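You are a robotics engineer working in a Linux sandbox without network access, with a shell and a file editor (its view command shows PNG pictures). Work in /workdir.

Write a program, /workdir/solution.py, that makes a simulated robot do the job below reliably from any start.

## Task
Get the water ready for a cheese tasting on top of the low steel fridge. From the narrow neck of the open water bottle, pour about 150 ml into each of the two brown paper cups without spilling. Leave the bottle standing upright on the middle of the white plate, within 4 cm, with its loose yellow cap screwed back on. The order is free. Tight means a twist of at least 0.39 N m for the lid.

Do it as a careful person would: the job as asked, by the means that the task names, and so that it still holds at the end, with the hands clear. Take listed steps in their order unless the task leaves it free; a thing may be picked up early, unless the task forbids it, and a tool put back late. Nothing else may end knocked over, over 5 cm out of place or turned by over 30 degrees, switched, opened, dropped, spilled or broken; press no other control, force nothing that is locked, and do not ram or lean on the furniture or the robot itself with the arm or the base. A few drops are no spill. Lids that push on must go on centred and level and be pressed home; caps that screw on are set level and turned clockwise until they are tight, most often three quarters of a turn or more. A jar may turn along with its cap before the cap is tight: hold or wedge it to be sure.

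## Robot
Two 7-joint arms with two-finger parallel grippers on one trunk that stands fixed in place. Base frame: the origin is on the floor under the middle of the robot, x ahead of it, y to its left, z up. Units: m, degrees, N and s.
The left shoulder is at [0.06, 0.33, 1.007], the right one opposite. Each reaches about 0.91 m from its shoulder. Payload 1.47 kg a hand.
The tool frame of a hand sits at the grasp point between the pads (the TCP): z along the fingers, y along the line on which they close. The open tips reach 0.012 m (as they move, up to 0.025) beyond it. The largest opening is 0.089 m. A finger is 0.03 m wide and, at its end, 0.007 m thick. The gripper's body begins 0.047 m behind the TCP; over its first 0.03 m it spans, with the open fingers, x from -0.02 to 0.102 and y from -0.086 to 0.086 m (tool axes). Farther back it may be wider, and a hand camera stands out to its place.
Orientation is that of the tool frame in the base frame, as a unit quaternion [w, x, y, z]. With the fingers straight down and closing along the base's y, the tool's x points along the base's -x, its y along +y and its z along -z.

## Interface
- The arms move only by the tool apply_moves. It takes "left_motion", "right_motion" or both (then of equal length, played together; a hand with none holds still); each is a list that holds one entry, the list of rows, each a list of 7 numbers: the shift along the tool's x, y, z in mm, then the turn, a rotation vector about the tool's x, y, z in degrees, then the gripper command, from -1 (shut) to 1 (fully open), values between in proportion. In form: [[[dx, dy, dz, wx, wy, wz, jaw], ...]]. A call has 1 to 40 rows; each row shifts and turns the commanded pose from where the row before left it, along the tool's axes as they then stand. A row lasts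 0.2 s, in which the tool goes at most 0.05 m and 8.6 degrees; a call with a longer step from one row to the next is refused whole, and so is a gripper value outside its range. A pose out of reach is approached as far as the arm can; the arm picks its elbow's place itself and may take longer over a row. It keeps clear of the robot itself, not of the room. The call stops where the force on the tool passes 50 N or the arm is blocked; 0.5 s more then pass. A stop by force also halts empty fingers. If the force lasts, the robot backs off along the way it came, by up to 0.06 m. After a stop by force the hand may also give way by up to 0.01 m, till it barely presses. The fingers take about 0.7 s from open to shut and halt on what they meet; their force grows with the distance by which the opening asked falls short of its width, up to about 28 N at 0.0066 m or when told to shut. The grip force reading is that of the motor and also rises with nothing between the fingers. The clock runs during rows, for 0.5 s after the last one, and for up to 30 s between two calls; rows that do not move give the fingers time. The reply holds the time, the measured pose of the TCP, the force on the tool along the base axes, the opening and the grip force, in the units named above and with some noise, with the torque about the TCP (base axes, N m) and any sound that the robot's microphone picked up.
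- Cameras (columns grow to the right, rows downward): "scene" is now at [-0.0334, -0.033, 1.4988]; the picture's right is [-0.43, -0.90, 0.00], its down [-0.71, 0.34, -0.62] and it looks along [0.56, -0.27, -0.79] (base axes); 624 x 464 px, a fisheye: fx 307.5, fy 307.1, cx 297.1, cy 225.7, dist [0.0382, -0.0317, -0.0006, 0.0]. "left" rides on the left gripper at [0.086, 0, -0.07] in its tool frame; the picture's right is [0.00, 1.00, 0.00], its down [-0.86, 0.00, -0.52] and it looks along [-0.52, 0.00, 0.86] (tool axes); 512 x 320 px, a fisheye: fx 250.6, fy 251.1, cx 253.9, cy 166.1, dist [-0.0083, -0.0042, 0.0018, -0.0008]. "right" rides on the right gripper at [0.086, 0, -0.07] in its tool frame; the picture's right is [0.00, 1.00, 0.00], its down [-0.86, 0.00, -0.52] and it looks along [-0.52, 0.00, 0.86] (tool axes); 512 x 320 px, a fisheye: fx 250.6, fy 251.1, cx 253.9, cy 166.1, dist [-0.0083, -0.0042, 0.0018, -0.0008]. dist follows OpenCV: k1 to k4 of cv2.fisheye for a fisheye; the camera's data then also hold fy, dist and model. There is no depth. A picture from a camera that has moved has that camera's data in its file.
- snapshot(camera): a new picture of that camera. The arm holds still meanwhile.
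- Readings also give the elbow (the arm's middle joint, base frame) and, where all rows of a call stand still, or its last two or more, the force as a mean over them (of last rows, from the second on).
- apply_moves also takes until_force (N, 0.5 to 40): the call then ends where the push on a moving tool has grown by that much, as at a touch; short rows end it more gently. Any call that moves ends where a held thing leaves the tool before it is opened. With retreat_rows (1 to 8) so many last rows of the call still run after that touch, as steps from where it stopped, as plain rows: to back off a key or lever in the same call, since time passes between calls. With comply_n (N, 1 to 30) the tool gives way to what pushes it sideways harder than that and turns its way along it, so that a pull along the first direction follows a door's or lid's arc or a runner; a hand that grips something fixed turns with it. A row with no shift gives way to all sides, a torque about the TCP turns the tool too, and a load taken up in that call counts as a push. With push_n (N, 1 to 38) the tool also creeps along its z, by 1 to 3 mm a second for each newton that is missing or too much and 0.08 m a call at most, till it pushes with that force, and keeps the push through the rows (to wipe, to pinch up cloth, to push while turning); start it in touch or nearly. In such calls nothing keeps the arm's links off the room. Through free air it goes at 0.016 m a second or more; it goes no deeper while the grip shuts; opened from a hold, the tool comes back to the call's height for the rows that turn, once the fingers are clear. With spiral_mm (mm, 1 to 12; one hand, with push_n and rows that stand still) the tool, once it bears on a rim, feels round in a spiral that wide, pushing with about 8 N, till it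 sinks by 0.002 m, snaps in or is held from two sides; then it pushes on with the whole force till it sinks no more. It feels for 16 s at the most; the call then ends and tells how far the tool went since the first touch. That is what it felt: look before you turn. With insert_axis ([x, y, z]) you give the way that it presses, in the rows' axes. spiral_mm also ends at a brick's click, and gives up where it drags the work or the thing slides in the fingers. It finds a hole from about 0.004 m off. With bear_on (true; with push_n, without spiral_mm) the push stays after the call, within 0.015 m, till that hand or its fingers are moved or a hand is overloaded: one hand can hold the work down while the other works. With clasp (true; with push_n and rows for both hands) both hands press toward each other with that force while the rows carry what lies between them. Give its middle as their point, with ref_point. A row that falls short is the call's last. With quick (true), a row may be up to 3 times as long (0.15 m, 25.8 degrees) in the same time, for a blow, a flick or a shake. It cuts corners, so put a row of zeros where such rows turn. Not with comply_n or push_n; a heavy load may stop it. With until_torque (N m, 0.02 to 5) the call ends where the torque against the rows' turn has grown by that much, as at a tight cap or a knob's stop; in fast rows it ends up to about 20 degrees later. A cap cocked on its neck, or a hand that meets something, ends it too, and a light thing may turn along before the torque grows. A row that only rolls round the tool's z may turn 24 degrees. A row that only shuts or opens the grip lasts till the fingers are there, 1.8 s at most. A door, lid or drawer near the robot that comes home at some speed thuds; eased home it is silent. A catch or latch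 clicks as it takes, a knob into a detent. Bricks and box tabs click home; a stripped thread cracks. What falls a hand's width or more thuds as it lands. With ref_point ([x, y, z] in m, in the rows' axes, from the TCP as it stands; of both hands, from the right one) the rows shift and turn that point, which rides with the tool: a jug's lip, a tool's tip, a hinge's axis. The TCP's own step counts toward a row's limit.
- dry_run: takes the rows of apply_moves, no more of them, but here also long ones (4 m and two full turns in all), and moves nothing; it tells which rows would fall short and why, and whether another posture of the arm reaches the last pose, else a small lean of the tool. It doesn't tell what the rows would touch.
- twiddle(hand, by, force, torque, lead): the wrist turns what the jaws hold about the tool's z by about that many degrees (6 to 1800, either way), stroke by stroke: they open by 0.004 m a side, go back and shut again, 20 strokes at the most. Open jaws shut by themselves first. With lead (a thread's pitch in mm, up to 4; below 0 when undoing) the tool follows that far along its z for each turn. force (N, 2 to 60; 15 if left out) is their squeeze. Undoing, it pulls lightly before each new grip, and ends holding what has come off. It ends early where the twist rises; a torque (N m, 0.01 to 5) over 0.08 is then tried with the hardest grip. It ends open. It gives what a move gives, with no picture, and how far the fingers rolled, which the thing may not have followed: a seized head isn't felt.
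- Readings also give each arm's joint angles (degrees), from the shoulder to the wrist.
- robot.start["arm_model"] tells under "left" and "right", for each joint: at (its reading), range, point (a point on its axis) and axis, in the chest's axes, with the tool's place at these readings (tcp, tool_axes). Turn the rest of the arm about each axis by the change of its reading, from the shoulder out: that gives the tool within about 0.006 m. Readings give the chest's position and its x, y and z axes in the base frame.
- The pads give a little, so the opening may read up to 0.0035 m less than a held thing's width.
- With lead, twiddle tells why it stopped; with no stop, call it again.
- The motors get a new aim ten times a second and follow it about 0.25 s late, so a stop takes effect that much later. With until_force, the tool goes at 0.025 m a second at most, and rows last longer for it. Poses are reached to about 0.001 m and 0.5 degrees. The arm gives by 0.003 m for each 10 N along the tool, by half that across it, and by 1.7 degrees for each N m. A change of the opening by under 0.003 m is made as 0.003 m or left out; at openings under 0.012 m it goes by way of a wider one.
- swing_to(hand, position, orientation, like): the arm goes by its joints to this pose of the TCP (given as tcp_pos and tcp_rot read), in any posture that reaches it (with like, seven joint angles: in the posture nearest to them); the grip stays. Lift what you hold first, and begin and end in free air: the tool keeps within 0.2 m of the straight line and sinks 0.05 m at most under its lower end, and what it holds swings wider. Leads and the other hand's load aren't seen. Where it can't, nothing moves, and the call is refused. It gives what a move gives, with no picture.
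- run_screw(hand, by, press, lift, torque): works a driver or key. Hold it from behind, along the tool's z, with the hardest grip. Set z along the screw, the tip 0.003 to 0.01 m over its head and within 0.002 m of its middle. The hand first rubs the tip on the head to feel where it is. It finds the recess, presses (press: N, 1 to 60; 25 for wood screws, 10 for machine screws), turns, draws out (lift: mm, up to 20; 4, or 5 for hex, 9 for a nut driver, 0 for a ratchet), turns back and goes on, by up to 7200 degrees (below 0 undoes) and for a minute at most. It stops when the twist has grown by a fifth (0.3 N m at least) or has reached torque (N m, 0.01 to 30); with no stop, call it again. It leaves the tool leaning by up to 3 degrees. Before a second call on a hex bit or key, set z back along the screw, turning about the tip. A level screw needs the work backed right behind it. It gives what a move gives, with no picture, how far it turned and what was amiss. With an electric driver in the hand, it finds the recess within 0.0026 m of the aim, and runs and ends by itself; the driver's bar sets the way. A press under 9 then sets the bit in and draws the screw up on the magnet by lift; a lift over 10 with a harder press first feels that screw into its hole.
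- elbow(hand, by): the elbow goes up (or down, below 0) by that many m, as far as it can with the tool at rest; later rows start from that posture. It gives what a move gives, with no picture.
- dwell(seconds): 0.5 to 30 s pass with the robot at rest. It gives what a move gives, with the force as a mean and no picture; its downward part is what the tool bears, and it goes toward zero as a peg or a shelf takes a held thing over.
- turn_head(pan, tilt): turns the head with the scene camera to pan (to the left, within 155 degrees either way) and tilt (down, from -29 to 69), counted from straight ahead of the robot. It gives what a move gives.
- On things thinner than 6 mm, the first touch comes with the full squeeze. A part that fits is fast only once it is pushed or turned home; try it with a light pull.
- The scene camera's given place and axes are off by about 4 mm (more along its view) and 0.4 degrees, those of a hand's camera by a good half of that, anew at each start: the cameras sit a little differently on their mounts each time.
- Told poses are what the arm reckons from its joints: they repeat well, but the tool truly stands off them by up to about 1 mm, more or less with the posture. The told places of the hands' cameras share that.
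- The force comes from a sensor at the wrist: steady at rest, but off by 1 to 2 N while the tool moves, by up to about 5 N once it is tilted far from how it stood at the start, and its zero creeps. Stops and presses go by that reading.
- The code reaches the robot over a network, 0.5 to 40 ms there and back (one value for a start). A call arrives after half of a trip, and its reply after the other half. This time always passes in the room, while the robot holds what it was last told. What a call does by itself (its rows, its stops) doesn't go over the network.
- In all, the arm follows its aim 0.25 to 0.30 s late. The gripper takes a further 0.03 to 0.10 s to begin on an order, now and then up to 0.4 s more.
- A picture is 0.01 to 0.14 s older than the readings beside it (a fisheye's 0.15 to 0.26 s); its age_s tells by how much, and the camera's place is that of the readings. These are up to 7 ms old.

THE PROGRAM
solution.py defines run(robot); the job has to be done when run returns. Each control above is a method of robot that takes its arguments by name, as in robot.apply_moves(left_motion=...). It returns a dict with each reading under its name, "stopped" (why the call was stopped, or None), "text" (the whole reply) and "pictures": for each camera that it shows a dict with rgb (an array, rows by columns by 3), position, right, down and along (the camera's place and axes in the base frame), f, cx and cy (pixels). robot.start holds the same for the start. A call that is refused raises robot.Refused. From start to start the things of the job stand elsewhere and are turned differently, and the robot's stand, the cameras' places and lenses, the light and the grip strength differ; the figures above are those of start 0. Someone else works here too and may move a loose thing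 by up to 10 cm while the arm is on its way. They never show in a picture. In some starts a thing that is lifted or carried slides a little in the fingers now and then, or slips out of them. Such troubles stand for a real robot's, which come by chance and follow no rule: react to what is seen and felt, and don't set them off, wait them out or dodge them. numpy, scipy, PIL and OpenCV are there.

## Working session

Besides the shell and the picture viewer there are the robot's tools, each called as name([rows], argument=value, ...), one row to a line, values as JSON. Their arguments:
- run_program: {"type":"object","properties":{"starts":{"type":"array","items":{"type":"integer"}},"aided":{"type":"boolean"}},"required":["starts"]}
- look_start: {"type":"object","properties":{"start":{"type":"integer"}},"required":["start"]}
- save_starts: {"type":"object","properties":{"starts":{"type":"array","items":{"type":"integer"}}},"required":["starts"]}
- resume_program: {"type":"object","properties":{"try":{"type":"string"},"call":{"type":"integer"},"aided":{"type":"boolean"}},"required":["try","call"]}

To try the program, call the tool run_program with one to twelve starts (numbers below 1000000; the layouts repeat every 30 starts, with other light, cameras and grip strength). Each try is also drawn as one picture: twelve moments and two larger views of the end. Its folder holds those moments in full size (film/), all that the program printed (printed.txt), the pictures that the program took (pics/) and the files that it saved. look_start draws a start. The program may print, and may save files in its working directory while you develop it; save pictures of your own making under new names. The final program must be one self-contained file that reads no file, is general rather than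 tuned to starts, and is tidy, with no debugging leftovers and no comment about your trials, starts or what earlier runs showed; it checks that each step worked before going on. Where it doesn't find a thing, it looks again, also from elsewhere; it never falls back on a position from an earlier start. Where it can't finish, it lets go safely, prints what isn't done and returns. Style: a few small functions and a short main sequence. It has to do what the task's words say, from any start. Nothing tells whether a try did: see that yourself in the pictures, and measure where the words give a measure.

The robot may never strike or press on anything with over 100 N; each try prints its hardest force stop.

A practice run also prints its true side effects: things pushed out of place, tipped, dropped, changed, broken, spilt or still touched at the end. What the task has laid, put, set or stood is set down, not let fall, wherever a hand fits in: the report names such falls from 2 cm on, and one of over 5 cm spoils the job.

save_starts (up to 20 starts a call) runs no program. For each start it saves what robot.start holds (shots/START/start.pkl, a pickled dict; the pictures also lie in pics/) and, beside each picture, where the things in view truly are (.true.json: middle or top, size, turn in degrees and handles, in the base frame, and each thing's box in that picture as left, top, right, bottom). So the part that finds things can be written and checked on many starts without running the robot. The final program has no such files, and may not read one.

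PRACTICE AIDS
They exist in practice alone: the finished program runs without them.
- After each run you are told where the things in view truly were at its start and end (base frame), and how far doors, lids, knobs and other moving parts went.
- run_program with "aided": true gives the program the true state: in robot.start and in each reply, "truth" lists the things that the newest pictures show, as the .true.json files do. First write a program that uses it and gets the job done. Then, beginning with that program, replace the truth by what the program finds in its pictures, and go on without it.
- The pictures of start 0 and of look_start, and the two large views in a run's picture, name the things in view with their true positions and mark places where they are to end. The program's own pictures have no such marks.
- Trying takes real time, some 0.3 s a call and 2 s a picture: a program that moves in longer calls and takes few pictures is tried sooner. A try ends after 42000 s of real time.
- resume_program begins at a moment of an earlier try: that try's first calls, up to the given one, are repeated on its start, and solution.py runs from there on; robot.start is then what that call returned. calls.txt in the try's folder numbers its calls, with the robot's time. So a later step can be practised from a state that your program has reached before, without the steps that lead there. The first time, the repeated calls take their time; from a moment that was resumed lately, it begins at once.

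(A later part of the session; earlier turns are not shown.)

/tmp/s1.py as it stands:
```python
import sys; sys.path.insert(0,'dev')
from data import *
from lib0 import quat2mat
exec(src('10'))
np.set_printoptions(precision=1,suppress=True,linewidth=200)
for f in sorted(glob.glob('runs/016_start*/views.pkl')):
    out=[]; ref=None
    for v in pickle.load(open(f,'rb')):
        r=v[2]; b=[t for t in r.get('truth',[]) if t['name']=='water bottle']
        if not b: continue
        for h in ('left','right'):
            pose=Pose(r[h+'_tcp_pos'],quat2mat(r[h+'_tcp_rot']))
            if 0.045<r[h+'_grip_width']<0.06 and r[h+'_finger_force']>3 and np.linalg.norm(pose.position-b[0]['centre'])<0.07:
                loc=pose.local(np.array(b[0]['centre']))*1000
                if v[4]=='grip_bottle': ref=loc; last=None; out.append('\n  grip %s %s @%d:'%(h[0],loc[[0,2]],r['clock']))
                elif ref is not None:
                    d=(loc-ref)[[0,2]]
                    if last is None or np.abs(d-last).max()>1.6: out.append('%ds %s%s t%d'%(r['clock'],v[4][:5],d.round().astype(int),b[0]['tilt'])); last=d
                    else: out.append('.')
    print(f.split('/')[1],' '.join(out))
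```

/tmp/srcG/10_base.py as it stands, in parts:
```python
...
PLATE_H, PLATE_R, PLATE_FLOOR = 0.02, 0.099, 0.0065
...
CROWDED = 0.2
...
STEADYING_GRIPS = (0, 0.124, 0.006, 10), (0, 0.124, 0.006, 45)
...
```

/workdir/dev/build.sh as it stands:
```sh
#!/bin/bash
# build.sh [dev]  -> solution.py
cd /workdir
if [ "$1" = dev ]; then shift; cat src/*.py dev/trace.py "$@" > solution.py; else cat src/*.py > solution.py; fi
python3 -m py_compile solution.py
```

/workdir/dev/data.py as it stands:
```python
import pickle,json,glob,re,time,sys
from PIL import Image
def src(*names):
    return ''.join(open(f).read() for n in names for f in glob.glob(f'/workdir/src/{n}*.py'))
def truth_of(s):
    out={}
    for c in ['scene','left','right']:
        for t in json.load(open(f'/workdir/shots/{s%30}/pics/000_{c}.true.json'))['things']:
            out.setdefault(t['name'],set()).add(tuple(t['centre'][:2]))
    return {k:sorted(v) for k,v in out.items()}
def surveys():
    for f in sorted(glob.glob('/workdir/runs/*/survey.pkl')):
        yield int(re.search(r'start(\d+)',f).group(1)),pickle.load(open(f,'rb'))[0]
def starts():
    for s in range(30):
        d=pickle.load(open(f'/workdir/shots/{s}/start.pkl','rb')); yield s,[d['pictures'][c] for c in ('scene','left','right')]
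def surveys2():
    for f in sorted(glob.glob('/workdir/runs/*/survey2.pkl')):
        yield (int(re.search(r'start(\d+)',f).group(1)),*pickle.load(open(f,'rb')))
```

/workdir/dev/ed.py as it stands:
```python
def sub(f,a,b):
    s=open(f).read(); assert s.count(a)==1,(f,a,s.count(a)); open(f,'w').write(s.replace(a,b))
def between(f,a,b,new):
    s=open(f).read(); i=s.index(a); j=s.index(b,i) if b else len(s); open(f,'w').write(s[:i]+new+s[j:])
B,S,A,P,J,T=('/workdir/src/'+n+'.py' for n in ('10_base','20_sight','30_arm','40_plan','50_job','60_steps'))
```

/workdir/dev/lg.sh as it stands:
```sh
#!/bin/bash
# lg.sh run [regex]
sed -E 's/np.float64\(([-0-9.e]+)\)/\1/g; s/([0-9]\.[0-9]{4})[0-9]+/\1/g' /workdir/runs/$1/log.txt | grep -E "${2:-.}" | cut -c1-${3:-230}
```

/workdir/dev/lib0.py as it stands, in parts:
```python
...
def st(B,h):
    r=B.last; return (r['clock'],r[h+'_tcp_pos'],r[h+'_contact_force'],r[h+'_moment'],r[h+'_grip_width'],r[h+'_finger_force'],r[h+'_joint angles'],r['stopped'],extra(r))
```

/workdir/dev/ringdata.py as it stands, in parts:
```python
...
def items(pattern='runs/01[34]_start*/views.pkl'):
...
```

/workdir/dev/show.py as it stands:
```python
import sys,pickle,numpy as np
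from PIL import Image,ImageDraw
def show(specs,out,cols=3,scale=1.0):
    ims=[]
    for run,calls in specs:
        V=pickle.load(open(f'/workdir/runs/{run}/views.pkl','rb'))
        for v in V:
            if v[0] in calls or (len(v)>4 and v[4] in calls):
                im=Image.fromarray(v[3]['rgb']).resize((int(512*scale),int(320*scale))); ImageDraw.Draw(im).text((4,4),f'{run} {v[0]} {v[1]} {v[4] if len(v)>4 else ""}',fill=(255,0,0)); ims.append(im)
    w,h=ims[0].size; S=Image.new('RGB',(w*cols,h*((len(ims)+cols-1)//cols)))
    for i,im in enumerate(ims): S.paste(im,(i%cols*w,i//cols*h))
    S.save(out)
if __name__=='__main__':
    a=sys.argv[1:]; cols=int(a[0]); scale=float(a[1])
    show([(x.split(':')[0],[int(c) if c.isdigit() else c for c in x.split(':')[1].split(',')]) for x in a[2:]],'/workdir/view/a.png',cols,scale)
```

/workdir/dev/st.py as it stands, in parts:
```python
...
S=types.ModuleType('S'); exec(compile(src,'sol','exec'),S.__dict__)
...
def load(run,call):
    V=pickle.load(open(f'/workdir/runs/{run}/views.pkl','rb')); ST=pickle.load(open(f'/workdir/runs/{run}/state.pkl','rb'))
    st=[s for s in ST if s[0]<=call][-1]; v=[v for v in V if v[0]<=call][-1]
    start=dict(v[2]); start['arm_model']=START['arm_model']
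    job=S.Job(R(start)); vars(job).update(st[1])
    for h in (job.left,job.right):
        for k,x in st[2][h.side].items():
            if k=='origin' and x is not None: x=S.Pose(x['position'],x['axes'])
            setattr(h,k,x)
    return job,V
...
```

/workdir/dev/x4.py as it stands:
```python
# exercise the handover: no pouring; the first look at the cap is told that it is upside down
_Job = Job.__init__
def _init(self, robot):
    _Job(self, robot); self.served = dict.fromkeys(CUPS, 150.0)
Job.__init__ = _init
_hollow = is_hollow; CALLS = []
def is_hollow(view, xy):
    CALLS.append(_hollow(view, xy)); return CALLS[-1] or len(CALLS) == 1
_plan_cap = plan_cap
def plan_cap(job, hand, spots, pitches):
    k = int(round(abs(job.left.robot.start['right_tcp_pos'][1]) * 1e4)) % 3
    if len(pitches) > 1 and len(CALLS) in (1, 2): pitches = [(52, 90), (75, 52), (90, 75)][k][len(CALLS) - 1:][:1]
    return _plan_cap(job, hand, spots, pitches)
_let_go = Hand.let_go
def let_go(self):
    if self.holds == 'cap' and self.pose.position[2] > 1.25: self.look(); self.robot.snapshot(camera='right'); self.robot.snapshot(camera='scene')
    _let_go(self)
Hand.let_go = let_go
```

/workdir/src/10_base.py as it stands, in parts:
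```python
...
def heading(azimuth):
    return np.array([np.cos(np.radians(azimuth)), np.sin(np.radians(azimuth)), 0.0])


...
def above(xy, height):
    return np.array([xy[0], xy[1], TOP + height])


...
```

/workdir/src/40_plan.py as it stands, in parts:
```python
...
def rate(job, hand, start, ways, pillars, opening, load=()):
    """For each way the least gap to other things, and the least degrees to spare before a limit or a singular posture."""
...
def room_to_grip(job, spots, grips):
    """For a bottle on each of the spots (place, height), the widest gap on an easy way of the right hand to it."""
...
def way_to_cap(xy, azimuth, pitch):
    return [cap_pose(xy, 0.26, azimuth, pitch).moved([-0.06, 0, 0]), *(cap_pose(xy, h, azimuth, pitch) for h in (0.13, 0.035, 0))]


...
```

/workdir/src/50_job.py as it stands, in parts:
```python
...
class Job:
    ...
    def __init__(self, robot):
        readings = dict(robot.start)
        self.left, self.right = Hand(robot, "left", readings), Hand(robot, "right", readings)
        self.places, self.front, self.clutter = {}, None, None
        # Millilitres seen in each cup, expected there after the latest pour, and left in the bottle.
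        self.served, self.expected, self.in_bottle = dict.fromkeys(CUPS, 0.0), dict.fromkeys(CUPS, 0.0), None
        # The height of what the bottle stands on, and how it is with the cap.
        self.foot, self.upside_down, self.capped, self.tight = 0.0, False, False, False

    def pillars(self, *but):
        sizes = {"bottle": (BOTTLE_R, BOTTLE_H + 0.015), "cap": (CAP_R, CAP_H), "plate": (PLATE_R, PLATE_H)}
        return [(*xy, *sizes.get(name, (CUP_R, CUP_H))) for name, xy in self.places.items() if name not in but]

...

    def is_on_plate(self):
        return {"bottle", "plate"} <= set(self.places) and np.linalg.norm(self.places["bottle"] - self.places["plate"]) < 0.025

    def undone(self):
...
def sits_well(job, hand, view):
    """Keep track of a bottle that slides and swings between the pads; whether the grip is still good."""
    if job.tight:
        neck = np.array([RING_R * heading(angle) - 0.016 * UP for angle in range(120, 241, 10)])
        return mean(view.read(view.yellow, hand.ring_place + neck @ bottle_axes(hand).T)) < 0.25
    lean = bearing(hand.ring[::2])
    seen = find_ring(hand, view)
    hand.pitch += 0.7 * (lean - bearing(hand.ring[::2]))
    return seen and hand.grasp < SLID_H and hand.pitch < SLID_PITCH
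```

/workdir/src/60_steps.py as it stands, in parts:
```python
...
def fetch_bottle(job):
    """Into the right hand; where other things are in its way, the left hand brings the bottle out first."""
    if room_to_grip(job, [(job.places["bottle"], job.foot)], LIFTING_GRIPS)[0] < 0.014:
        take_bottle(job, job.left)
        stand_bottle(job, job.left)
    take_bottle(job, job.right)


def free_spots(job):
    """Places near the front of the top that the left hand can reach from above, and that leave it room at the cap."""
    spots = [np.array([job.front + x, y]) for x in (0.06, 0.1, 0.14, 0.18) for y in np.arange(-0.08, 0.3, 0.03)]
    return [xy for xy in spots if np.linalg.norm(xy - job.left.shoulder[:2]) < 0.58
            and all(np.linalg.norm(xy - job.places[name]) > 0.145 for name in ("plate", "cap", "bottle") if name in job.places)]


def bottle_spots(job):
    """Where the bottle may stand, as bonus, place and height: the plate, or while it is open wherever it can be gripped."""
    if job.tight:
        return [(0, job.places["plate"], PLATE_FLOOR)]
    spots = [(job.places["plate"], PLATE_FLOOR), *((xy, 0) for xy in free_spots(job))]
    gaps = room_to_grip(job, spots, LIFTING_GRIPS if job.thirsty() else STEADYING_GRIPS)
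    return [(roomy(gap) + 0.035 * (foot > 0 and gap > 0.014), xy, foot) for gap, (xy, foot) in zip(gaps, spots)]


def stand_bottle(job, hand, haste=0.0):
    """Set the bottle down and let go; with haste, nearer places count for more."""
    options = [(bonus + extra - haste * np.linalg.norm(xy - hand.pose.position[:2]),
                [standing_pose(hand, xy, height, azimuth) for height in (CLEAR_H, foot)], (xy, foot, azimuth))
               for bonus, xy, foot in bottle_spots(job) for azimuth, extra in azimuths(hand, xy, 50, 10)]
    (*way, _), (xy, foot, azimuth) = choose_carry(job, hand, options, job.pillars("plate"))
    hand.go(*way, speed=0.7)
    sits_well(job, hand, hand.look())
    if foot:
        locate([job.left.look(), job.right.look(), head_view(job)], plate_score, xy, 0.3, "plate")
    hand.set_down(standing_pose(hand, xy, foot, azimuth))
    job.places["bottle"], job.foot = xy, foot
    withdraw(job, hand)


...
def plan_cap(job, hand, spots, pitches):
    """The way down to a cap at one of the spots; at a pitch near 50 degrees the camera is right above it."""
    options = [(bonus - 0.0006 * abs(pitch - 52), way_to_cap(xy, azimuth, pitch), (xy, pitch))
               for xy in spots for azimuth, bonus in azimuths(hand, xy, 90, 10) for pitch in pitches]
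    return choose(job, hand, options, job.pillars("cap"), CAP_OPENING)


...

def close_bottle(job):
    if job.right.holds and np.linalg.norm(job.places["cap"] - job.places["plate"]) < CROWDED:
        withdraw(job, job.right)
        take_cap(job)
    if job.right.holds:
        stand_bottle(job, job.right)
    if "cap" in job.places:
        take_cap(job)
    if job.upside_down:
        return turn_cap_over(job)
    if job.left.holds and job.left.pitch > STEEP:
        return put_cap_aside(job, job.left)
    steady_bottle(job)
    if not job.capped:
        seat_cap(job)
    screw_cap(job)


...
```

```bash
cd /workdir; dev/lg.sh 021_start137 'choose|FAILED|RAISED|find_things|park' 250 | tail -32
```

```text
[701 1347s] choose right  0 az 20 gap 43 spare 16 from [  2. -50.  -8. 106.  12.  82. -23.]
[710 1359s] choose left  None az 5 gap 19 spare 54 from [ -5. -12.  -4.  79.  17.  80. -27.]
[726 1407s] GO FAILED seat_cap [0.008 1.261] [0.5897 0.3783 1.138 ] left [0.5897, 0.376, 1.1303] F [-0.7, 0.3, 0.2] w 0.0308 16.7 q [-13. -16.   7. 122.   4.  37.  -3.]
[726 1407s] seat_cap RAISED Trouble('the left arm did not get to its place')
[728 1411s] park left [ -4. -13.  -4.  80.  16.  80. -27.]
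[732 1419s] park right [  3. -50.  -9. 106.  11.  82. -22.]
[739 1424s] find_things {'first cup': ([0.754, -0.074], 2.01), 'second cup': ([0.44, -0.074], 1.5), 'plate': ([0.588, 0.372], 1.87), 'bottle': ([0.595, 0.38], 2.14)}
[740 1424s] choose left  (array([0.554, 0.04 ]), 52) az -10 gap 31 spare 34 from [ -4. -13.  -4.  80.  16.  79. -27.]
[747 1443s] park left [  9. -52. -10. 107.   7.  81. -19.]
[748 1443s] choose left  (array([0.554, 0.04 ]), 52) az -10 gap 31 spare 33 from [  9. -52. -10. 107.   7.  81. -19.]
[757 1460s] choose right  0 az 20 gap 43 spare 16 from [  2. -51.  -8. 107.  12.  82. -23.]
[766 1474s] choose left  None az 5 gap 20 spare 54 from [ -5. -13.  -4.  79.  16.  80. -27.]
[790 1546s] seat_cap RAISED Trouble('the cap does not go on the neck')
[792 1550s] park left [ -3. -13.  -5.  80.  16.  79. -26.]
[796 1558s] park right [  2. -51.  -9. 107.  11.  82. -23.]
[803 1563s] find_things {'first cup': ([0.752, -0.074], 1.98), 'second cup': ([0.44, -0.074], 1.46), 'plate': ([0.588, 0.38], 1.86), 'bottle': ([0.595, 0.385], 1.98)}
[804 1563s] choose left  (array([0.514, 0.13 ]), 52) az -4 gap 94 spare 31 from [ -3. -13.  -5.  80.  16.  79. -26.]
[811 1581s] park left [  8. -51. -10. 107.   7.  81. -19.]
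[812 1581s] choose left  (array([0.514, 0.13 ]), 52) az -4 gap 94 spare 31 from [  8. -51. -10. 107.   7.  81. -19.]
[820 1598s] choose RAISED Trouble('there is no free way for the right arm')
[820 1598s] steady_bottle RAISED Trouble('there is no free way for the right arm')
[821 1599s] park left [  0. -13.  -8.  80.  15.  79. -26.]
[823 1600s] park right [  1. -50.  -8. 107.  12.  82. -24.]
[830 1606s] find_things {'first cup': ([0.752, -0.074], 2.0), 'second cup': ([0.44, -0.074], 1.49), 'plate': ([0.588, 0.38], 1.88), 'bottle': ([0.595, 0.385], 1.9)}
[831 1606s] choose left  (array([0.554, 0.07 ]), 52) az -8 gap 54 spare 32 from [  0. -13.  -8.  80.  15.  79. -26.]
[838 1625s] park left [ 12. -52. -11. 107.   4.  81. -18.]
[839 1625s] choose left  (array([0.554, 0.07 ]), 52) az -8 gap 54 spare 32 from [ 12. -52. -11. 107.   4.  81. -18.]
[847 1642s] choose RAISED Trouble('there is no free way for the right arm')
[847 1642s] steady_bottle RAISED Trouble('there is no free way for the right arm')
[848 1644s] park left [ -2. -13.  -6.  79.  16.  79. -27.]
[855 1660s] park left [ 15. -52. -11. 106.   2.  81. -15.]
[857 1661s] park right [  2. -50.  -8. 107.  12.  82. -24.]
```

```bash
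cd /workdir; dev/lg.sh 021_start137 'dry' 260 | tail -4; cat > /tmp/w/s3.py <<'EOF'
import sys; sys.path.insert(0,'/workdir/dev')
from st import *
LAY=pickle.load(open('/workdir/dev/layouts.pkl','rb'))
job,V=load('021_start137',176)
for d,n in sorted((round(float(np.linalg.norm(LAY[n]['plate']-job.right.shoulder[:2])),3),n) for n in range(30))[-12:]:
    L=LAY[n]; job.front=L['front']; job.clutter=S.cKDTree(L['clutter']); job.places={'first cup':L['cups'][0],'second cup':L['cups'][1],'plate':L['plate']}
    print(n,d,[S.room_to_grip(job,[(L['plate']+k*S.heading(53)[:2],S.PLATE_FLOOR)],S.STEADYING_GRIPS)[0].round(3) for k in (0,0.005,0.01,0.015,0.02)])
EOF
python3 /tmp/w/s3.py
```

```text
4 0.81 [np.float64(0.044), np.float64(0.044), np.float64(0.043), np.float64(0.043), np.float64(0.043)]
24 0.811 [np.float64(0.044), np.float64(0.043), np.float64(0.043), np.float64(0.043), np.float64(0.043)]
16 0.812 [np.float64(0.044), np.float64(0.044), np.float64(0.043), np.float64(0.043), np.float64(0.043)]
15 0.82 [np.float64(0.044), np.float64(0.044), np.float64(0.043), np.float64(0.043), np.float64(0.043)]
27 0.835 [np.float64(0.044), np.float64(0.044), np.float64(0.043), np.float64(0.043), np.float64(0.043)]
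18 0.846 [np.float64(0.044), np.float64(0.044), np.float64(0.043), np.float64(0.043), np.float64(0.043)]
9 0.855 [np.float64(0.044), np.float64(0.044), np.float64(0.043), np.float64(0.043), np.float64(0.043)]
29 0.861 [np.float64(0.044), np.float64(0.044), np.float64(0.043), np.float64(0.043), np.float64(0.043)]
23 0.875 [np.float64(0.044), np.float64(0.044), np.float64(0.043), np.float64(0.043), np.float64(-1.0)]
17 0.883 [np.float64(0.044), np.float64(0.043), np.float64(-1.0), np.float64(-1.0), np.float64(-1.0)]
7 0.886 [np.float64(0.044), np.float64(-1.0), np.float64(-1.0), np.float64(-1.0), np.float64(-1.0)]
2 0.895 [np.float64(-1.0), np.float64(-1.0), np.float64(-1.0), np.float64(-1.0), np.float64(-1.0)]
```

```bash
cd /workdir; cat > /tmp/w/e6.py <<'EOF'
import sys; sys.path.insert(0,'/workdir/dev')
from ed import *
sub(J,'''        # The height of what the bottle stands on, and how it is with the cap.
        self.foot, self.upside_down, self.capped, self.tight = 0.0, False, False, False
''','''        # How it is with the cap: open side up, set on the neck, screwed down.
        self.upside_down, self.capped, self.tight = False, False, False

    @property
    def foot(self):
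        """The height of what the bottle stands on."""
        return PLATE_FLOOR * self.is_on_plate(within=0.08)
''')
sub(J,'''    def is_on_plate(self):
        return {"bottle", "plate"} <= set(self.places) and np.linalg.norm(self.places["bottle"] - self.places["plate"]) < 0.025
''','''    def is_on_plate(self, within=0.025):
        return {"bottle", "plate"} <= set(self.places) and np.linalg.norm(self.places["bottle"] - self.places["plate"]) < within

    def is_handy(self, xy):
        """Whether the left hand can reach a bottle at that place from above."""
        return np.linalg.norm(xy - self.left.shoulder[:2]) < 0.58
''')
between(T,'def free_spots','def bottle_spots','''def free_spots(job):
    """Handy places near the front of the top, away from the plate and the cap."""
    spots = [np.array([job.front + x, y]) for x in (0.06, 0.1, 0.14, 0.18) for y in np.arange(-0.08, 0.3, 0.03)]
    taken = [job.places[name] for name in ("plate", "cap") if name in job.places]
    return [xy for xy in spots if job.is_handy(xy) and all(np.linalg.norm(xy - other) > 0.145 for other in taken)]


''')
between(T,'''    if job.tight:
        return [(0, job.places["plate"], PLATE_FLOOR)]''','    gaps = room_to_grip(job, spots, LIFT','''    plate = job.places["plate"], PLATE_FLOOR
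    if job.tight:
        return [(0, *plate)]
    spots = [(xy, 0) for xy in free_spots(job)] + ([plate] if job.is_handy(plate[0]) else [])
''')
sub(T,'''    job.places["bottle"], job.foot = xy, foot
''','''    job.places["bottle"] = xy
''')
sub(T,'''    options = [(bonus - 0.0006 * abs(pitch - 52), way_to_cap(xy, azimuth, pitch), (xy, pitch))
               for xy in spots''','''    bottle = job.places.get("bottle", job.places["plate"])
    options = [(bonus - 0.0006 * abs(pitch - 52) + 0.3 * min(np.linalg.norm(xy - bottle), CROWDED),
                way_to_cap(xy, azimuth, pitch), (xy, pitch))
               for xy in spots''')
sub(T,'''def close_bottle(job):
    if job.right.holds and np.linalg.norm(job.places["cap"] - job.places["plate"]) < CROWDED:''','''def can_be_closed_at(job, xy):
    return job.is_handy(xy) and room_to_grip(job, [(xy, job.foot)], STEADYING_GRIPS)[0] > 0.003


def close_bottle(job):
    if not job.right.holds and not can_be_closed_at(job, job.places["bottle"]):
        fetch_bottle(job)
    if job.right.holds and not job.capped and np.linalg.norm(job.places["cap"] - job.places["plate"]) < CROWDED:''')
sub('/workdir/dev/st.py',"vars(job).update(st[1])","vars(job).update({k:x for k,x in st[1].items() if k!='foot'})")
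EOF
python3 /tmp/w/e6.py; sed -i 's/job.places=\(.*\)L\[where\]}/job.places=\1L[where]}/' /tmp/w/s1.py;  timeout 550 python3 /tmp/w/s1.py | grep -E "p75|p90|Trouble|Error|p62"
```

```text
6 10 [0.48 0.13] p52 g24 | 10 [0.56 0.13] p62 g24 | 10 [0.48 0.13] p52 g22 | 10 [0.48 0.13] p52 g22
23 16 [0.57 0.07] p52 g90 | 16 [0.49 0.13] p52 g102 | 16 [0.49 0.25] p62 g33 | 16 [0.61 0.25] p52 g30
25 11 [0.56 0.07] p52 g76 | 11 [0.48 0.01] p52 g64 | 11 [0.48 0.01] p75 g14 | 11 [ 0.52 -0.02] p62 g14
26 9 [ 0.43 -0.02] p52 g40 | 9 [ 0.43 -0.08] p52 g33 | 9 [ 0.43 -0.08] p90 g21 | 9 [ 0.43 -0.08] p90 g21
```

```bash
cd /workdir; dev/build.sh dev dev/x4.py; python3 /tmp/unused.py 2>&1 | tail -5
```

```text
unused arg show_choice options
unused local peak Q
unused arg note s
251 1212 (21, 'seat_cap')
```

run_program(starts=[17,26,12,25])

```text
start 17: the program ran to its end; ended at 442 s after 413 calls; force stops 0; side effects: none; picture: runs/023_start17/film.png
truly, at the start (base frame, m): water bottle middle [0.546, -0.045, 0.976], turned -88.0 degrees; paper cup middle [0.751, -0.078, 0.926], turned -96.0 degrees; paper cup middle [0.438, -0.077, 0.926], turned -33.0 degrees; tasting plate middle [0.59, 0.37, 0.88], turned 6.0 degrees
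truly, at the end (base frame, m): water bottle middle [0.594, 0.372, 0.983], turned 18.0 degrees; paper cup middle [0.751, -0.078, 0.926], turned -96.0 degrees; paper cup middle [0.438, -0.077, 0.926], turned -33.0 degrees; tasting plate middle [0.59, 0.37, 0.88], turned 6.0 degrees
truly, parts that move: dial turns from 0 (shut) to 355 (open) degrees: 0 at the start, 0 to 0 on the way, 0 at the end; sandwich press lid turns from 0 (shut) to 100 (open) degrees: -0 at the start, -0 to -0 on the way, -0 at the end; sandwich press switch turns from -7 (shut) to 7 (open) degrees: -7 at the start, -7 to -7 on the way, -7 at the end
Starting afresh: the left arm did not get to its place.
Starting afresh: there is no free way for the left arm.
Starting afresh: there is no free way for the left arm.
Starting afresh: there is no free way for the left arm.
Starting afresh: there is no free way for the left arm.
Starting afresh: there is no free way for the left arm.
Starting afresh: there is no free way for the left arm.
Starting afresh: there is no free way for the left arm.
Starting afresh: there is no free way for the left arm.
Starting afresh: there is no free way for the left arm.
Starting afresh: there is no free way for the left arm.
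Starting afresh: there is no free way for the left arm.
Starting afresh: there is no free way for the left arm.
Starting afresh: there is no free way for the left arm.
Starting afresh: there is no free way for the left arm.
Starting afresh: there is no free way for the left arm.
Starting afresh: there is no free way for the left arm.
Starting afresh: there is no free way for the left arm.
Starting afresh: there is no free way for the left arm.
Starting afresh: there is no free way for the left arm.
Not done: cap screwed on

start 26: the program ran to its end; ended at 395 s after 261 calls; force stops 0; side effects: none; picture: runs/023_start26/film.png
truly, at the start (base frame, m): water bottle middle [0.425, 0.034, 0.976], turned 172.0 degrees; paper cup middle [0.585, -0.372, 0.926], turned 59.0 degrees; paper cup middle [0.431, -0.303, 0.926], turned 23.0 degrees; tasting plate middle [0.538, 0.229, 0.88], turned 87.0 degrees
truly, at the end (base frame, m): water bottle middle [0.54, 0.23, 0.983], turned -162.0 degrees; paper cup middle [0.585, -0.372, 0.926], turned 59.0 degrees; paper cup middle [0.431, -0.303, 0.926], turned 23.0 degrees; tasting plate middle [0.538, 0.229, 0.88], turned 87.0 degrees; lid middle [0.54, 0.23, 1.086], turned 77.0 degrees
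truly, parts that move: sandwich press lid turns from 0 (shut) to 100 (open) degrees: -0 at the start, -0 to -0 on the way, -0 at the end; dial turns from 0 (shut) to 355 (open) degrees: 0 at the start, 0 to 0 on the way, 0 at the end; sandwich press switch turns from -7 (shut) to 7 (open) degrees: -7 at the start, -7 to -7 on the way, -7 at the end; right stock fridge door turns from 0 (shut) to 105 (open) degrees: 0 at the start, 0 to 0 on the way, 0 at the end; left stock fridge door turns from 0 (shut) to 105 (open) degrees: 0 at the start, 0 to 0 on the way, 0 at the end
Starting afresh: there is no free way for the left arm.
Done: 150 ml in the first cup, 150 ml in the second cup

start 12: the program ran to its end; ended at 414 s after 255 calls; force stops 0; side effects: none; picture: runs/023_start12/film.png
truly, at the start (base frame, m): water bottle middle [0.432, -0.007, 0.976], turned -57.0 degrees; paper cup middle [0.624, -0.363, 0.926], turned 158.0 degrees; paper cup middle [0.417, -0.13, 0.926], turned -104.0 degrees; tasting plate middle [0.485, 0.242, 0.88], turned 126.0 degrees
truly, at the end (base frame, m): water bottle middle [0.48, 0.24, 0.983], turned -30.0 degrees; paper cup middle [0.624, -0.363, 0.926], turned 158.0 degrees; paper cup middle [0.417, -0.13, 0.926], turned -104.0 degrees; tasting plate middle [0.485, 0.242, 0.88], turned 126.0 degrees; lid middle [0.48, 0.24, 1.086], turned -38.0 degrees
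truly, parts that move: sandwich press switch turns from -7 (shut) to 7 (open) degrees: -7 at the start, -7 to -7 on the way, -7 at the end; sandwich press lid turns from 0 (shut) to 100 (open) degrees: -0 at the start, -0 to -0 on the way, -0 at the end; left stock fridge door turns from 0 (shut) to 105 (open) degrees: 0 at the start, 0 to 0 on the way, 0 at the end; dial turns from 0 (shut) to 355 (open) degrees: 0 at the start, 0 to 0 on the way, 0 at the end; right stock fridge door turns from 0 (shut) to 105 (open) degrees: 0 at the start, 0 to 0 on the way, 0 at the end
Done: 150 ml in the first cup, 150 ml in the second cup

start 25: the program ran to its end; ended at 389 s after 245 calls; force stops 0; side effects: none; picture: runs/023_start25/film.png
truly, at the start (base frame, m): water bottle middle [0.485, 0.099, 0.976], turned 85.0 degrees; paper cup middle [0.684, -0.028, 0.926], turned 48.0 degrees; paper cup middle [0.509, -0.147, 0.926], turned -170.0 degrees; tasting plate middle [0.526, 0.309, 0.88], turned 95.0 degrees
truly, at the end (base frame, m): water bottle middle [0.533, 0.317, 0.983], turned 108.0 degrees; paper cup middle [0.684, -0.028, 0.926], turned 48.0 degrees; paper cup middle [0.509, -0.147, 0.926], turned -170.0 degrees; tasting plate middle [0.526, 0.309, 0.88], turned 95.0 degrees; lid middle [0.533, 0.317, 1.086], turned -25.0 degrees
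truly, parts that move: sandwich press lid turns from 0 (shut) to 100 (open) degrees: -0 at the start, -0 to -0 on the way, -0 at the end; dial turns from 0 (shut) to 355 (open) degrees: 0 at the start, 0 to 0 on the way, 0 at the end; sandwich press switch turns from -7 (shut) to 7 (open) degrees: -7 at the start, -7 to -7 on the way, -7 at the end; right stock fridge door turns from 0 (shut) to 105 (open) degrees: 0 at the start, 0 to 0 on the way, 0 at the end
Done: 150 ml in the first cup, 150 ml in the second cup
```

```bash
cd /workdir; cp dev/final_020.py solution.py; dev/lg.sh 023_start17 'choose|FAILED|RAISED|stopped|locate|close_on|cap_height|hollow|let_go|heard|find_things|room_to' 260 | head -40; echo; dev/lg.sh 023_start26 'choose|RAISED|hollow|locate cap' 200 | head -30
```

```text
[21 26s] find_things {'first cup': ([0.758, -0.078], 1.9), 'second cup': ([0.442, -0.076], 1.44), 'plate': ([0.596, 0.372], 1.83), 'cap': ([0.665, 0.07], 2.56), 'bottle': ([0.55, -0.045], 3.22)}
[21 26s] room_to_grip [2.]
[22 26s] choose left  10 az -20 gap 18 spare 30 from [  7. -51. -10. 106.   8.  82. -20.]
[25 34s] locate bottle [ 0.5455 -0.048 ] 0.92 guess [ 0.55  -0.045] []
[27 39s] locate bottle [ 0.544 -0.048] 0.9 guess [ 0.55  -0.045] []
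[30 46s] close_on left [0.5462, -0.0492, 0.9821] F [-0.3, 1.5, 2.3] w 0.054 20.6 q [ 145.  -68. -103.   98.   20.   51. -102.]
[36 51s] room_to_grip [ -3.  -4. -19. -19. -16.  -7.  19.  47.  78.  97.  96.  95.  95. -10. -19. -19. -12.  -3.  22.  49.  68.  65.  64.  63.  62.  -9.  -9.  -9.   8.  32.  38.  36.  58.  32.  24.  24.  44.]
[37 51s] choose left  (array([0.596, 0.372]), 0.0065, -5.5195) az -6 gap 52 spare 30 from [143. -58. -94.  92.  23.  57. -89.]
[42 64s] locate plate [0.596 0.372] 0.68 guess [0.596 0.372] []
[44 70s] apply_moves ["stopped in row 19 (left hand): the force on the tool changed by as much as was asked; the commanded pose now lies on the row's line, as far along as the tool got"]
[45 71s] let_go left [0.5971, 0.3718, 0.9892] F [-0.1, 0.0, -0.3] w 0.0888 0.0 q [ 98. -75. -89. 151.  13. -62. -81.] [] []
[48 76s] choose right  17 az 20 gap 45 spare 23 from [ 10. -52. -10. 107.   6.  81. -18.]
[51 84s] locate bottle [0.5915 0.372 ] 0.98 guess [0.596 0.372] []
[53 88s] locate bottle [0.596  0.3705] 0.97 guess [0.596 0.372] []
[56 95s] close_on right [0.5932, 0.369, 0.9854] F [-4.7, 3.6, 3.2] w 0.0564 19.4 q [-105.  -71.  133.   55.   13.   -4.   34.]
[61 98s] room_to_grip [ -3.  -4. -19. -19. -16.  -7.  19.  47.  78.  97.  96.  95.  95. -10. -19. -19. -12.  -3.  22.  49.  68.  65.  64.  63.  63.  -9.  -9.  -9.   8.  32.  38.  36.  58.  32.  24.  24.  44.]
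[62 98s] choose right  (array([0.596, 0.372]), 0.0065, 42.6370) az 43 gap 68 spare 24 from [-110.  -62.  138.   44.   11.   12.   26.]
[67 107s] locate plate [0.59   0.3675] 0.52 guess [0.596 0.372] []
[69 114s] apply_moves ["stopped in row 21 (right hand): the force on the tool changed by as much as was asked; the commanded pose now lies on the row's line, as far along as the tool got"]
[70 115s] let_go right [0.5913, 0.369, 0.9851] F [-2.7, 2.9, 0.9] w 0.0888 0.0 q [-110.  -68.  147.   56.   15.   -9.   18.] [] []
[74 122s] choose left  (array([0.665, 0.07 ]), 52) az -23 gap 70 spare 34 from [  7. -51. -10. 107.   8.  82. -20.]
[77 126s] locate cap [0.662 0.07 ] 0.74 guess [0.665 0.07 ] []
[79 131s] locate cap [0.662  0.0685] 0.88 guess [0.665 0.07 ] []
[80 131s] is_hollow False -0.02
[83 136s] close_on left [0.6565, 0.0709, 0.901] F [0.1, 0.2, -0.4] w 0.0316 27.1 q [ 16.  22.   6. 117. -18.   3.  15.]
[84 139s] apply_moves ['heard: thud', 'stopped in row 12 (left hand): the held thing left the tool; the commanded pose is now the measured one']
[84 139s] GO FAILED take_cap [0.301 3.148] [0.53 0.34 1.36] left [0.593, 0.1047, 1.184] F [0.0, 0.2, -0.1] w 0.0252 0.1 q [  6.  -7.  15. 105.   4.  44.  -3.]
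[84 139s] take_cap RAISED Trouble('the left arm did not get to its place')
[85 140s] let_go left [0.593, 0.1047, 1.1841] F [0.1, 0.2, -0.2] w 0.0501 0.1 q [  6.  -7.  15. 105.   4.  44.  -3.] [] []
[103 155s] find_things {'first cup': ([0.758, -0.078], 1.93), 'second cup': ([0.442, -0.078], 1.36), 'plate': ([0.596, 0.372], 1.72), 'cap': ([0.785, 0.13], 2.37), 'bottle': ([0.595, 0.375], 2.19)}
[103 155s] room_to_grip [44.]
[103 155s] choose RAISED Trouble('there is no free way for the left arm')
[103 155s] take_cap RAISED Trouble('there is no free way for the left arm')
[120 171s] find_things {'first cup': ([0.756, -0.078], 1.97), 'second cup': ([0.442, -0.076], 1.37), 'plate': ([0.596, 0.372], 1.74), 'cap': ([0.785, 0.13], 2.38), 'bottle': ([0.595, 0.375], 2.18)}
[120 171s] room_to_grip [44.]
[120 171s] choose RAISED Trouble('there is no free way for the left arm')
[120 171s] take_cap RAISED Trouble('there is no free way for the left arm')
[137 186s] find_things {'first cup': ([0.758, -0.078], 1.95), 'second cup': ([0.442, -0.076], 1.35), 'plate': ([0.596, 0.372], 1.72), 'cap': ([0.785, 0.13], 2.33), 'bottle': ([0.595, 0.375], 2.22)}
[137 186s] room_to_grip [44.]
[137 186s] choose RAISED Trouble('there is no free way for the left arm')

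[22 27s] choose left  (array([0.665, 0.02 ]), 52) az -67 gap 49 spare 60 from [ -9. -49.  -6. 106.  19.  84. -30.]
[25 35s] locate cap [0.6635 0.02  ] 0.64 guess [0.665 0.02 ] []
[27 40s] locate cap [0.6635 0.0215] 0.79 guess [0.665 0.02 ] []
[28 40s] is_hollow False 0.03
[43 70s] choose right  (array([ 0.438, -0.08 ]), 52) az 63 gap 44 spare 30 from [ 20. -14. -23.  78.   9.  79. -23.]
[68 100s] choose left  (array([ 0.44, -0.08]), 90) az 43 gap 29 spare 15 from [  5. -51.  -9. 107.  10.  82. -22.]
[71 107s] locate cap [ 0.4385 -0.0785] 0.31 guess [ 0.44 -0.08] []
[73 112s] locate cap [ 0.437 -0.077] 0.59 guess [ 0.44 -0.08] []
[74 112s] is_hollow True -0.39
[89 144s] choose right  (array([ 0.438, -0.08 ]), 52) az 63 gap 43 spare 30 from [ 19. -14. -22.  78.   9.  79. -23.]
[113 173s] choose RAISED Trouble('there is no free way for the left arm')
[113 173s] take_cap RAISED Trouble('there is no free way for the left arm')
[131 189s] choose left  (array([ 0.44 , -0.085]), 75) az -48 gap 6 spare 47 from [-28. -48.  -2. 105.  31.  90. -39.]
[134 197s] locate cap [ 0.44   -0.0805] 0.63 guess [ 0.44  -0.085] []
[136 201s] locate cap [ 0.44   -0.0805] 0.64 guess [ 0.44  -0.085] []
[137 201s] is_hollow False -0.03
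[142 212s] choose left  (array([0.558, 0.04 ]), 75) az 240 gap 29 spare 42 from [-46. -18.  26.  79.  18. 105. -33.]
[166 242s] choose left  (array([0.565, 0.04 ]), 52) az -90 gap 31 spare 65 from [ -8. -49.  -6. 107.  18.  84. -29.]
[169 250s] locate cap [0.565  0.0415] 0.67 guess [0.565 0.04 ] []
[171 255s] locate cap [0.565  0.0415] 0.81 guess [0.565 0.04 ] []
[172 255s] is_hollow False 0.04
[177 265s] choose right  0 az 20 gap 33 spare 22 from [ 12. -52. -11. 107.   5.  81. -18.]
[186 280s] choose left  None az -49 gap 28 spare 47 from [ -1. -13.  -7.  79.  15.  80. -26.]
[188 284s] locate cap [0.3973 0.0727] 0.68 guess [0.3958 0.0712] []
[219 344s] choose left  10 az -20 gap 55 spare 32 from [ -6. -50.  -7. 107.  17.  83. -28.]
[233 368s] choose left  (array([0.54 , 0.228]), 0.0065, -61.9993) az -62 gap 106 spare 37 from [  72.  -32.  -46.  139.   76.   43. -114.]
```

View /workdir/runs/023_start17/film.png

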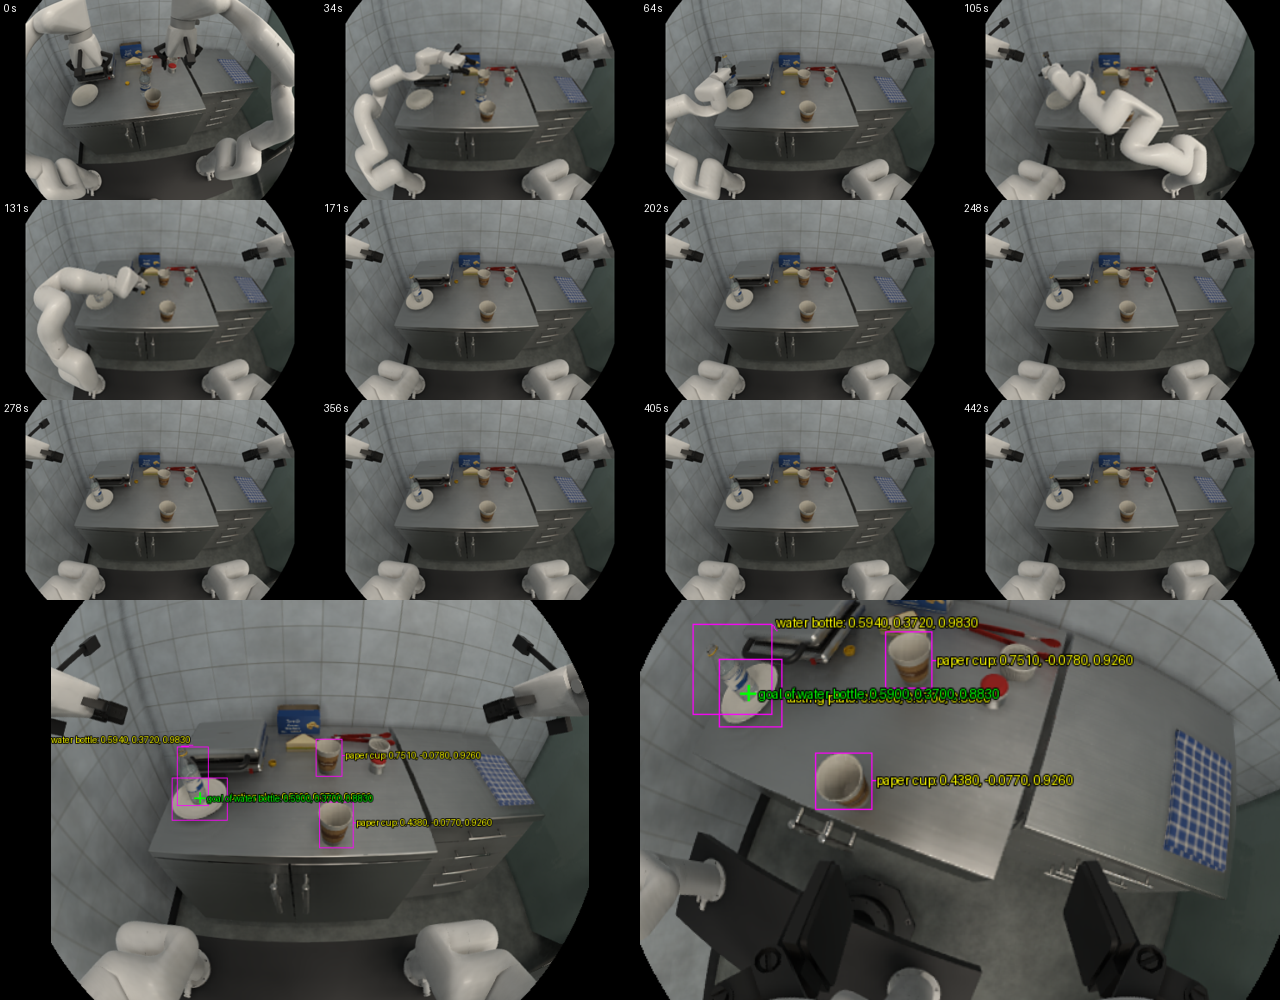

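```bash
cd /workdir; for r in runs/0*; do [ -f $r/log.txt ] || continue; if grep -q "held thing left" $r/log.txt; then echo "== $r"; dev/lg.sh $(basename $r) 'close_on (left|right)|held thing left|GO FAILED' 190 | grep -B1 -A1 "held thing left" | head -9; fi; done; ls runs | wc -l; for r in runs/01[4-9]* runs/02*; do [ -f $r/log.txt ] && grep -cE "close_on left .* w 0.03" $r/log.txt; done | paste -sd+ | bc
```

```text
== runs/014_start11
[26 40s] close_on right [0.5895, 0.048, 0.9961] F [-1.0, -0.6, 3.6] w 0.056 24.1 q [  32.   14.   -3.  114.  103.   34. -121.]
[106 182s] apply_moves ['heard: thud', 'stopped in row 14 (right hand): the held thing left the tool; the commanded pose is now the measured one']
[106 182s] GO FAILED withdraw [0.245 1.274] [ 0.53 -0.34  1.36] right [0.499, -0.1358, 1.2284] F [-0.2, 0.0, -0.6] w 0.0488 0.1 q [ 14. -36.  10. 139.  11.  12.  -5.]
== runs/016_start11
[154 314s] close_on left [0.7069, 0.0701, 0.9009] F [-0.5, -0.2, 1.0] w 0.0315 21.2 q [  3.  32.  23.  98. -62.  26.  69.]
[497 691s] apply_moves ['heard: thud, thud', 'stopped in row 15 (left hand): the held thing left the tool; the commanded pose is now the measured one']
[497 691s] GO FAILED give_up [0.002 0.   ] [0.7069 0.0701 1.1509] left [0.7072, 0.0698, 1.1494] F [-0.9, -0.3, 1.3] w 0.0248 0.1 q [-108.  -33.  114.   77.   25.   51.    9.]
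== runs/016_start62
[53 82s] close_on right [0.61, 0.1621, 0.9916] F [-0.2, -3.3, 0.6] w 0.0572 16.8 q [-102.  -43.  143.  105.   27.  -29.    7.]
[80 158s] apply_moves ['heard: thud', 'stopped in row 13 (right hand): the held thing left the tool; the commanded pose is now the measured one']
[80 158s] GO FAILED fill_cup [ 0.081 40.805] [ 0.4278 -0.0223  1.1029] right [0.4413, -0.0669, 1.1691] F [0.2, -1.7, -1.7] w 0.0499 0.0 q [ 30. -37.   3. 144.  90.  19. -94.]
== runs/016_start7
[72 132s] close_on right [0.5061, 0.1497, 0.9886] F [-1.4, 0.9, 1.8] w 0.055 17.4 q [ 70.  31. -22. 127.  10. -54.   8.]
[96 173s] apply_moves ['heard: thud', 'stopped in row 10 (right hand): the held thing left the tool; the commanded pose is now the measured one']
[96 173s] GO FAILED stand_bottle [ 0.306 14.81 ] [0.478 0.19  1.138] right [0.5043, -0.0916, 1.2558] F [0.0, 0.9, -0.5] w 0.0499 0.1 q [ 18. -31.  13. 135.  38.   4. -33.]
== runs/018_start7
[79 136s] close_on left [0.6579, 0.0739, 0.9012] F [0.7, 0.3, 0.5] w 0.0317 24.5 q [ 24.  22.  -1. 118.  -0.   2.   0.]
[80 138s] apply_moves ['heard: thud', 'stopped in row 8 (left hand): the held thing left the tool; the commanded pose is now the measured one']
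[80 138s] GO FAILED take_cap [0.389 3.108] [0.53 0.34 1.36] left [0.6282, 0.0734, 1.0948] F [1.1, -0.1, -0.4] w 0.0253 0.1 q [ 24.   2.   0. 109.  -1.  30.   2.]
== runs/021_start137
[182 316s] close_on left [0.6591, 0.0739, 0.9009] F [-0.6, 0.1, 2.3] w 0.0316 22.0 q [  1.  24.  19. 115. -39.   5.  31.]
[183 319s] apply_moves ['heard: thud', 'stopped in row 9 (left hand): the held thing left the tool; the commanded pose is now the measured one']
[183 319s] GO FAILED take_cap [0.372 3.276] [0.53 0.34 1.36] left [0.6161, 0.073, 1.1162] F [-0.4, 0.0, 0.2] w 0.0252 0.1 q [-17.  -0.  42. 109.  -2.  33.   3.]
== runs/021_start147
[258 390s] close_on right [0.5371, 0.3394, 0.9847] F [-0.3, -1.0, 0.6] w 0.0561 18.8 q [  72.   53.  -39.   71.  120.   50. -106.]
[262 393s] apply_moves ['stopped in row 4 (right hand): the held thing left the tool; the commanded pose is now the measured one']
[262 393s] GO FAILED carry [0.027 0.366] [0.5378 0.3402 1.1276] right [0.5374, 0.3396, 1.101] F [-0.1, -0.2, 0.2] w 0.0496 0.1 q [ 72.  48. -44.  65. 108.  50. -91.]
== runs/023_start17
[83 136s] close_on left [0.6565, 0.0709, 0.901] F [0.1, 0.2, -0.4] w 0.0316 27.1 q [ 16.  22.   6. 117. -18.   3.  15.]
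[84 139s] apply_moves ['heard: thud', 'stopped in row 12 (left hand): the held thing left the tool; the commanded pose is now the measured one']
[84 139s] GO FAILED take_cap [0.301 3.148] [0.53 0.34 1.36] left [0.593, 0.1047, 1.184] F [0.0, 0.2, -0.1] w 0.0252 0.1 q [  6.  -7.  15. 105.   4.  44.  -3.]
103bash: bc: command not found
```

```bash
cd /workdir; cat > /tmp/w/s4.py <<'EOF'
import sys; sys.path.insert(0,'/workdir/dev')
from st import *
import matplotlib; matplotlib.use('Agg'); import matplotlib.pyplot as plt
np.set_printoptions(linewidth=250,precision=3,suppress=True)
job,V=load('023_start17',103); print(job.places)
P=job.clutter.data; 
fig,ax=plt.subplots(figsize=(10,8)); o=np.argsort(P[:,2]); s=ax.scatter(-P[o,1],P[o,0],c=P[o,2]-S.TOP,s=22,marker='s'); plt.colorbar(s)
for n,xy in job.places.items(): ax.add_patch(plt.Circle((-xy[1],xy[0]),{'cap':0.016,'plate':0.099,'bottle':0.032}.get(n,0.044),fill=False,color='r'))
ax.set_aspect('equal'); ax.set_xlim(-0.55,0.35); ax.set_ylim(0.35,1.1); plt.savefig('/workdir/view/b.png',dpi=80)
xy=job.places['cap']; pit=(32,42,52,62,75,90)
for hand in (job.left,job.right):
    azs=range(-120,121,15); print(hand.side,pit)
    g,sp=S.rate(job,hand,hand.home,[S.way_to_cap(xy,a,p) for a in azs for p in pit],job.pillars('cap'),0.05)
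    for i,a in enumerate(azs): print(f'{a:5d}',' '.join(f'{1000*g[i*6+k]:4.0f}/{sp[i*6+k]:<3.0f}' if sp[i*6+k]>0 else '    .   ' for k in range(6)))
EOF
python3 /tmp/w/s4.py; python3 dev/show.py 3 1.0 023_start17:91,93,95,97,99,101,102,103
```

```text
Traceback (most recent call last):
  File "/tmp/w/s4.py", line 3, in <module>
    import matplotlib; matplotlib.use('Agg'); import matplotlib.pyplot as plt
    ^^^^^^^^^^^^^^^^^
ModuleNotFoundError: No module named 'matplotlib'
```

View /workdir/view/b.png

```text
The path /workdir/view/b.png does not exist. Please provide a valid path.
```

View /workdir/view/a.png

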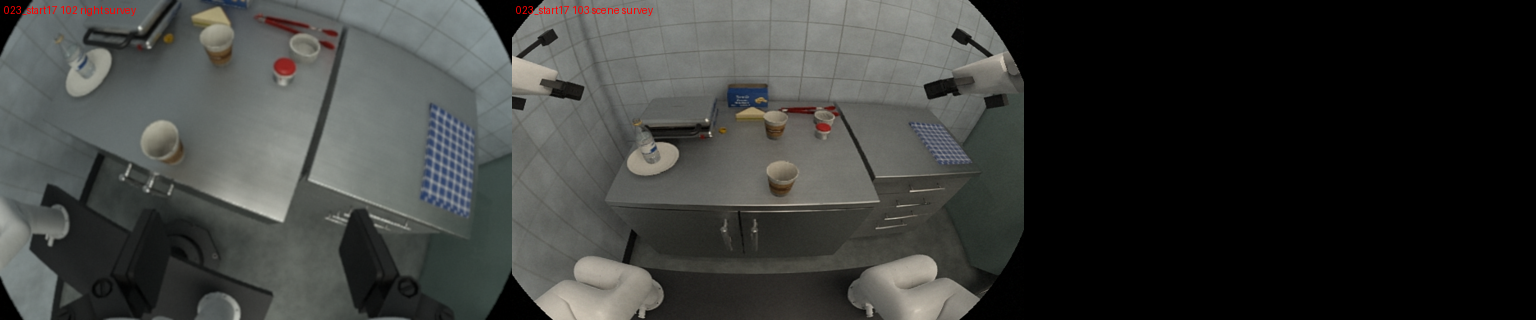

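```bash
cd /workdir; cat > /tmp/w/s4.py <<'EOF'
import sys; sys.path.insert(0,'/workdir/dev')
from st import *
np.set_printoptions(linewidth=250,precision=3,suppress=True)
job,V=load('023_start17',103); print(job.places)
P=job.clutter.data; im=Image.new('RGB',(900,750),'white'); d=ImageDraw.Draw(im); px=lambda x,y:((0.55-y)*1000,(1.1-x)*1000)
for p in P[np.argsort(P[:,2])]:
    u,v=px(*p[:2]); h=int((p[2]-S.TOP)/0.11*255); d.rectangle([u-4,v-4,u+4,v+4],fill=(h,200-h//2,255-h))
for n,xy in job.places.items():
    r=1000*{'cap':0.016,'plate':0.099,'bottle':0.032}.get(n,0.044); u,v=px(*xy); d.ellipse([u-r,v-r,u+r,v+r],outline='black')
im.save('/workdir/view/b.png')
xy=job.places['cap']; pit=(32,42,52,62,75,90)
for hand in (job.left,job.right):
    azs=range(-120,121,15); print(hand.side,pit)
    g,sp=S.rate(job,hand,hand.home,[S.way_to_cap(xy,a,p) for a in azs for p in pit],job.pillars('cap'),0.05)
    for i,a in enumerate(azs): print(f'{a:5d}',' '.join(f'{1000*g[i*6+k]:4.0f}/{sp[i*6+k]:<3.0f}' if sp[i*6+k]>0 else '    .   ' for k in range(6)))
EOF
python3 /tmp/w/s4.py
```

```text
{'first cup': array([ 0.758, -0.078]), 'second cup': array([ 0.442, -0.078]), 'plate': array([0.596, 0.372]), 'bottle': array([0.595, 0.375]), 'cap': array([0.785, 0.13 ])}
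left (32, 42, 52, 62, 75, 90)
 -120     .        .        .        .        .        .   
 -105     .        .        .        .        .        .   
  -90     .        .        .        .        .        .   
  -75  -38/39   -37/30   -33/14      .        .        .   
  -60  -37/59   -38/51   -33/41   -33/18      .        .   
  -45  -34/58   -37/52   -32/53   -30/35      .        .   
  -30  -32/27   -31/34   -34/56   -29/42      .        .   
  -15  -24/25   -30/41   -31/57   -27/43      .        .   
    0  -17/38   -22/36   -22/54   -23/40      .        .   
   15   -3/31   -11/55   -16/50   -23/31      .        .   
   30     .       4/41    -4/36   -11/8       .        .   
   45   10/41     9/27     7/0       .        .        .   
   60     .        .        .        .        .        .   
   75     .        .        .        .        .        .   
   90     .        .        .        .        .        .   
  105     .        .        .        .        .        .   
  120     .        .        .        .        .        .   
right (32, 42, 52, 62, 75, 90)
 -120     .        .        .        .        .        .   
 -105     .        .        .        .        .        .   
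  -90     .        .        .        .        .        .   
  -75     .        .        .        .        .        .   
  -60     .        .        .        .        .        .   
  -45     .        .        .        .        .        .   
  -30     .        .        .        .        .        .   
  -15     .        .        .        .        .        .   
    0  -17/24      .        .        .        .        .   
   15   -3/37   -11/22      .        .        .        .   
   30    5/32     4/31      .        .        .        .   
   45    6/44     9/29      .        .        .        .   
   60   -5/32    14/3       .        .        .        .   
   75     .        .        .        .        .        .   
   90     .        .        .        .        .        .   
  105     .        .        .        .        .        .   
  120     .        .        .        .        .        .   
```

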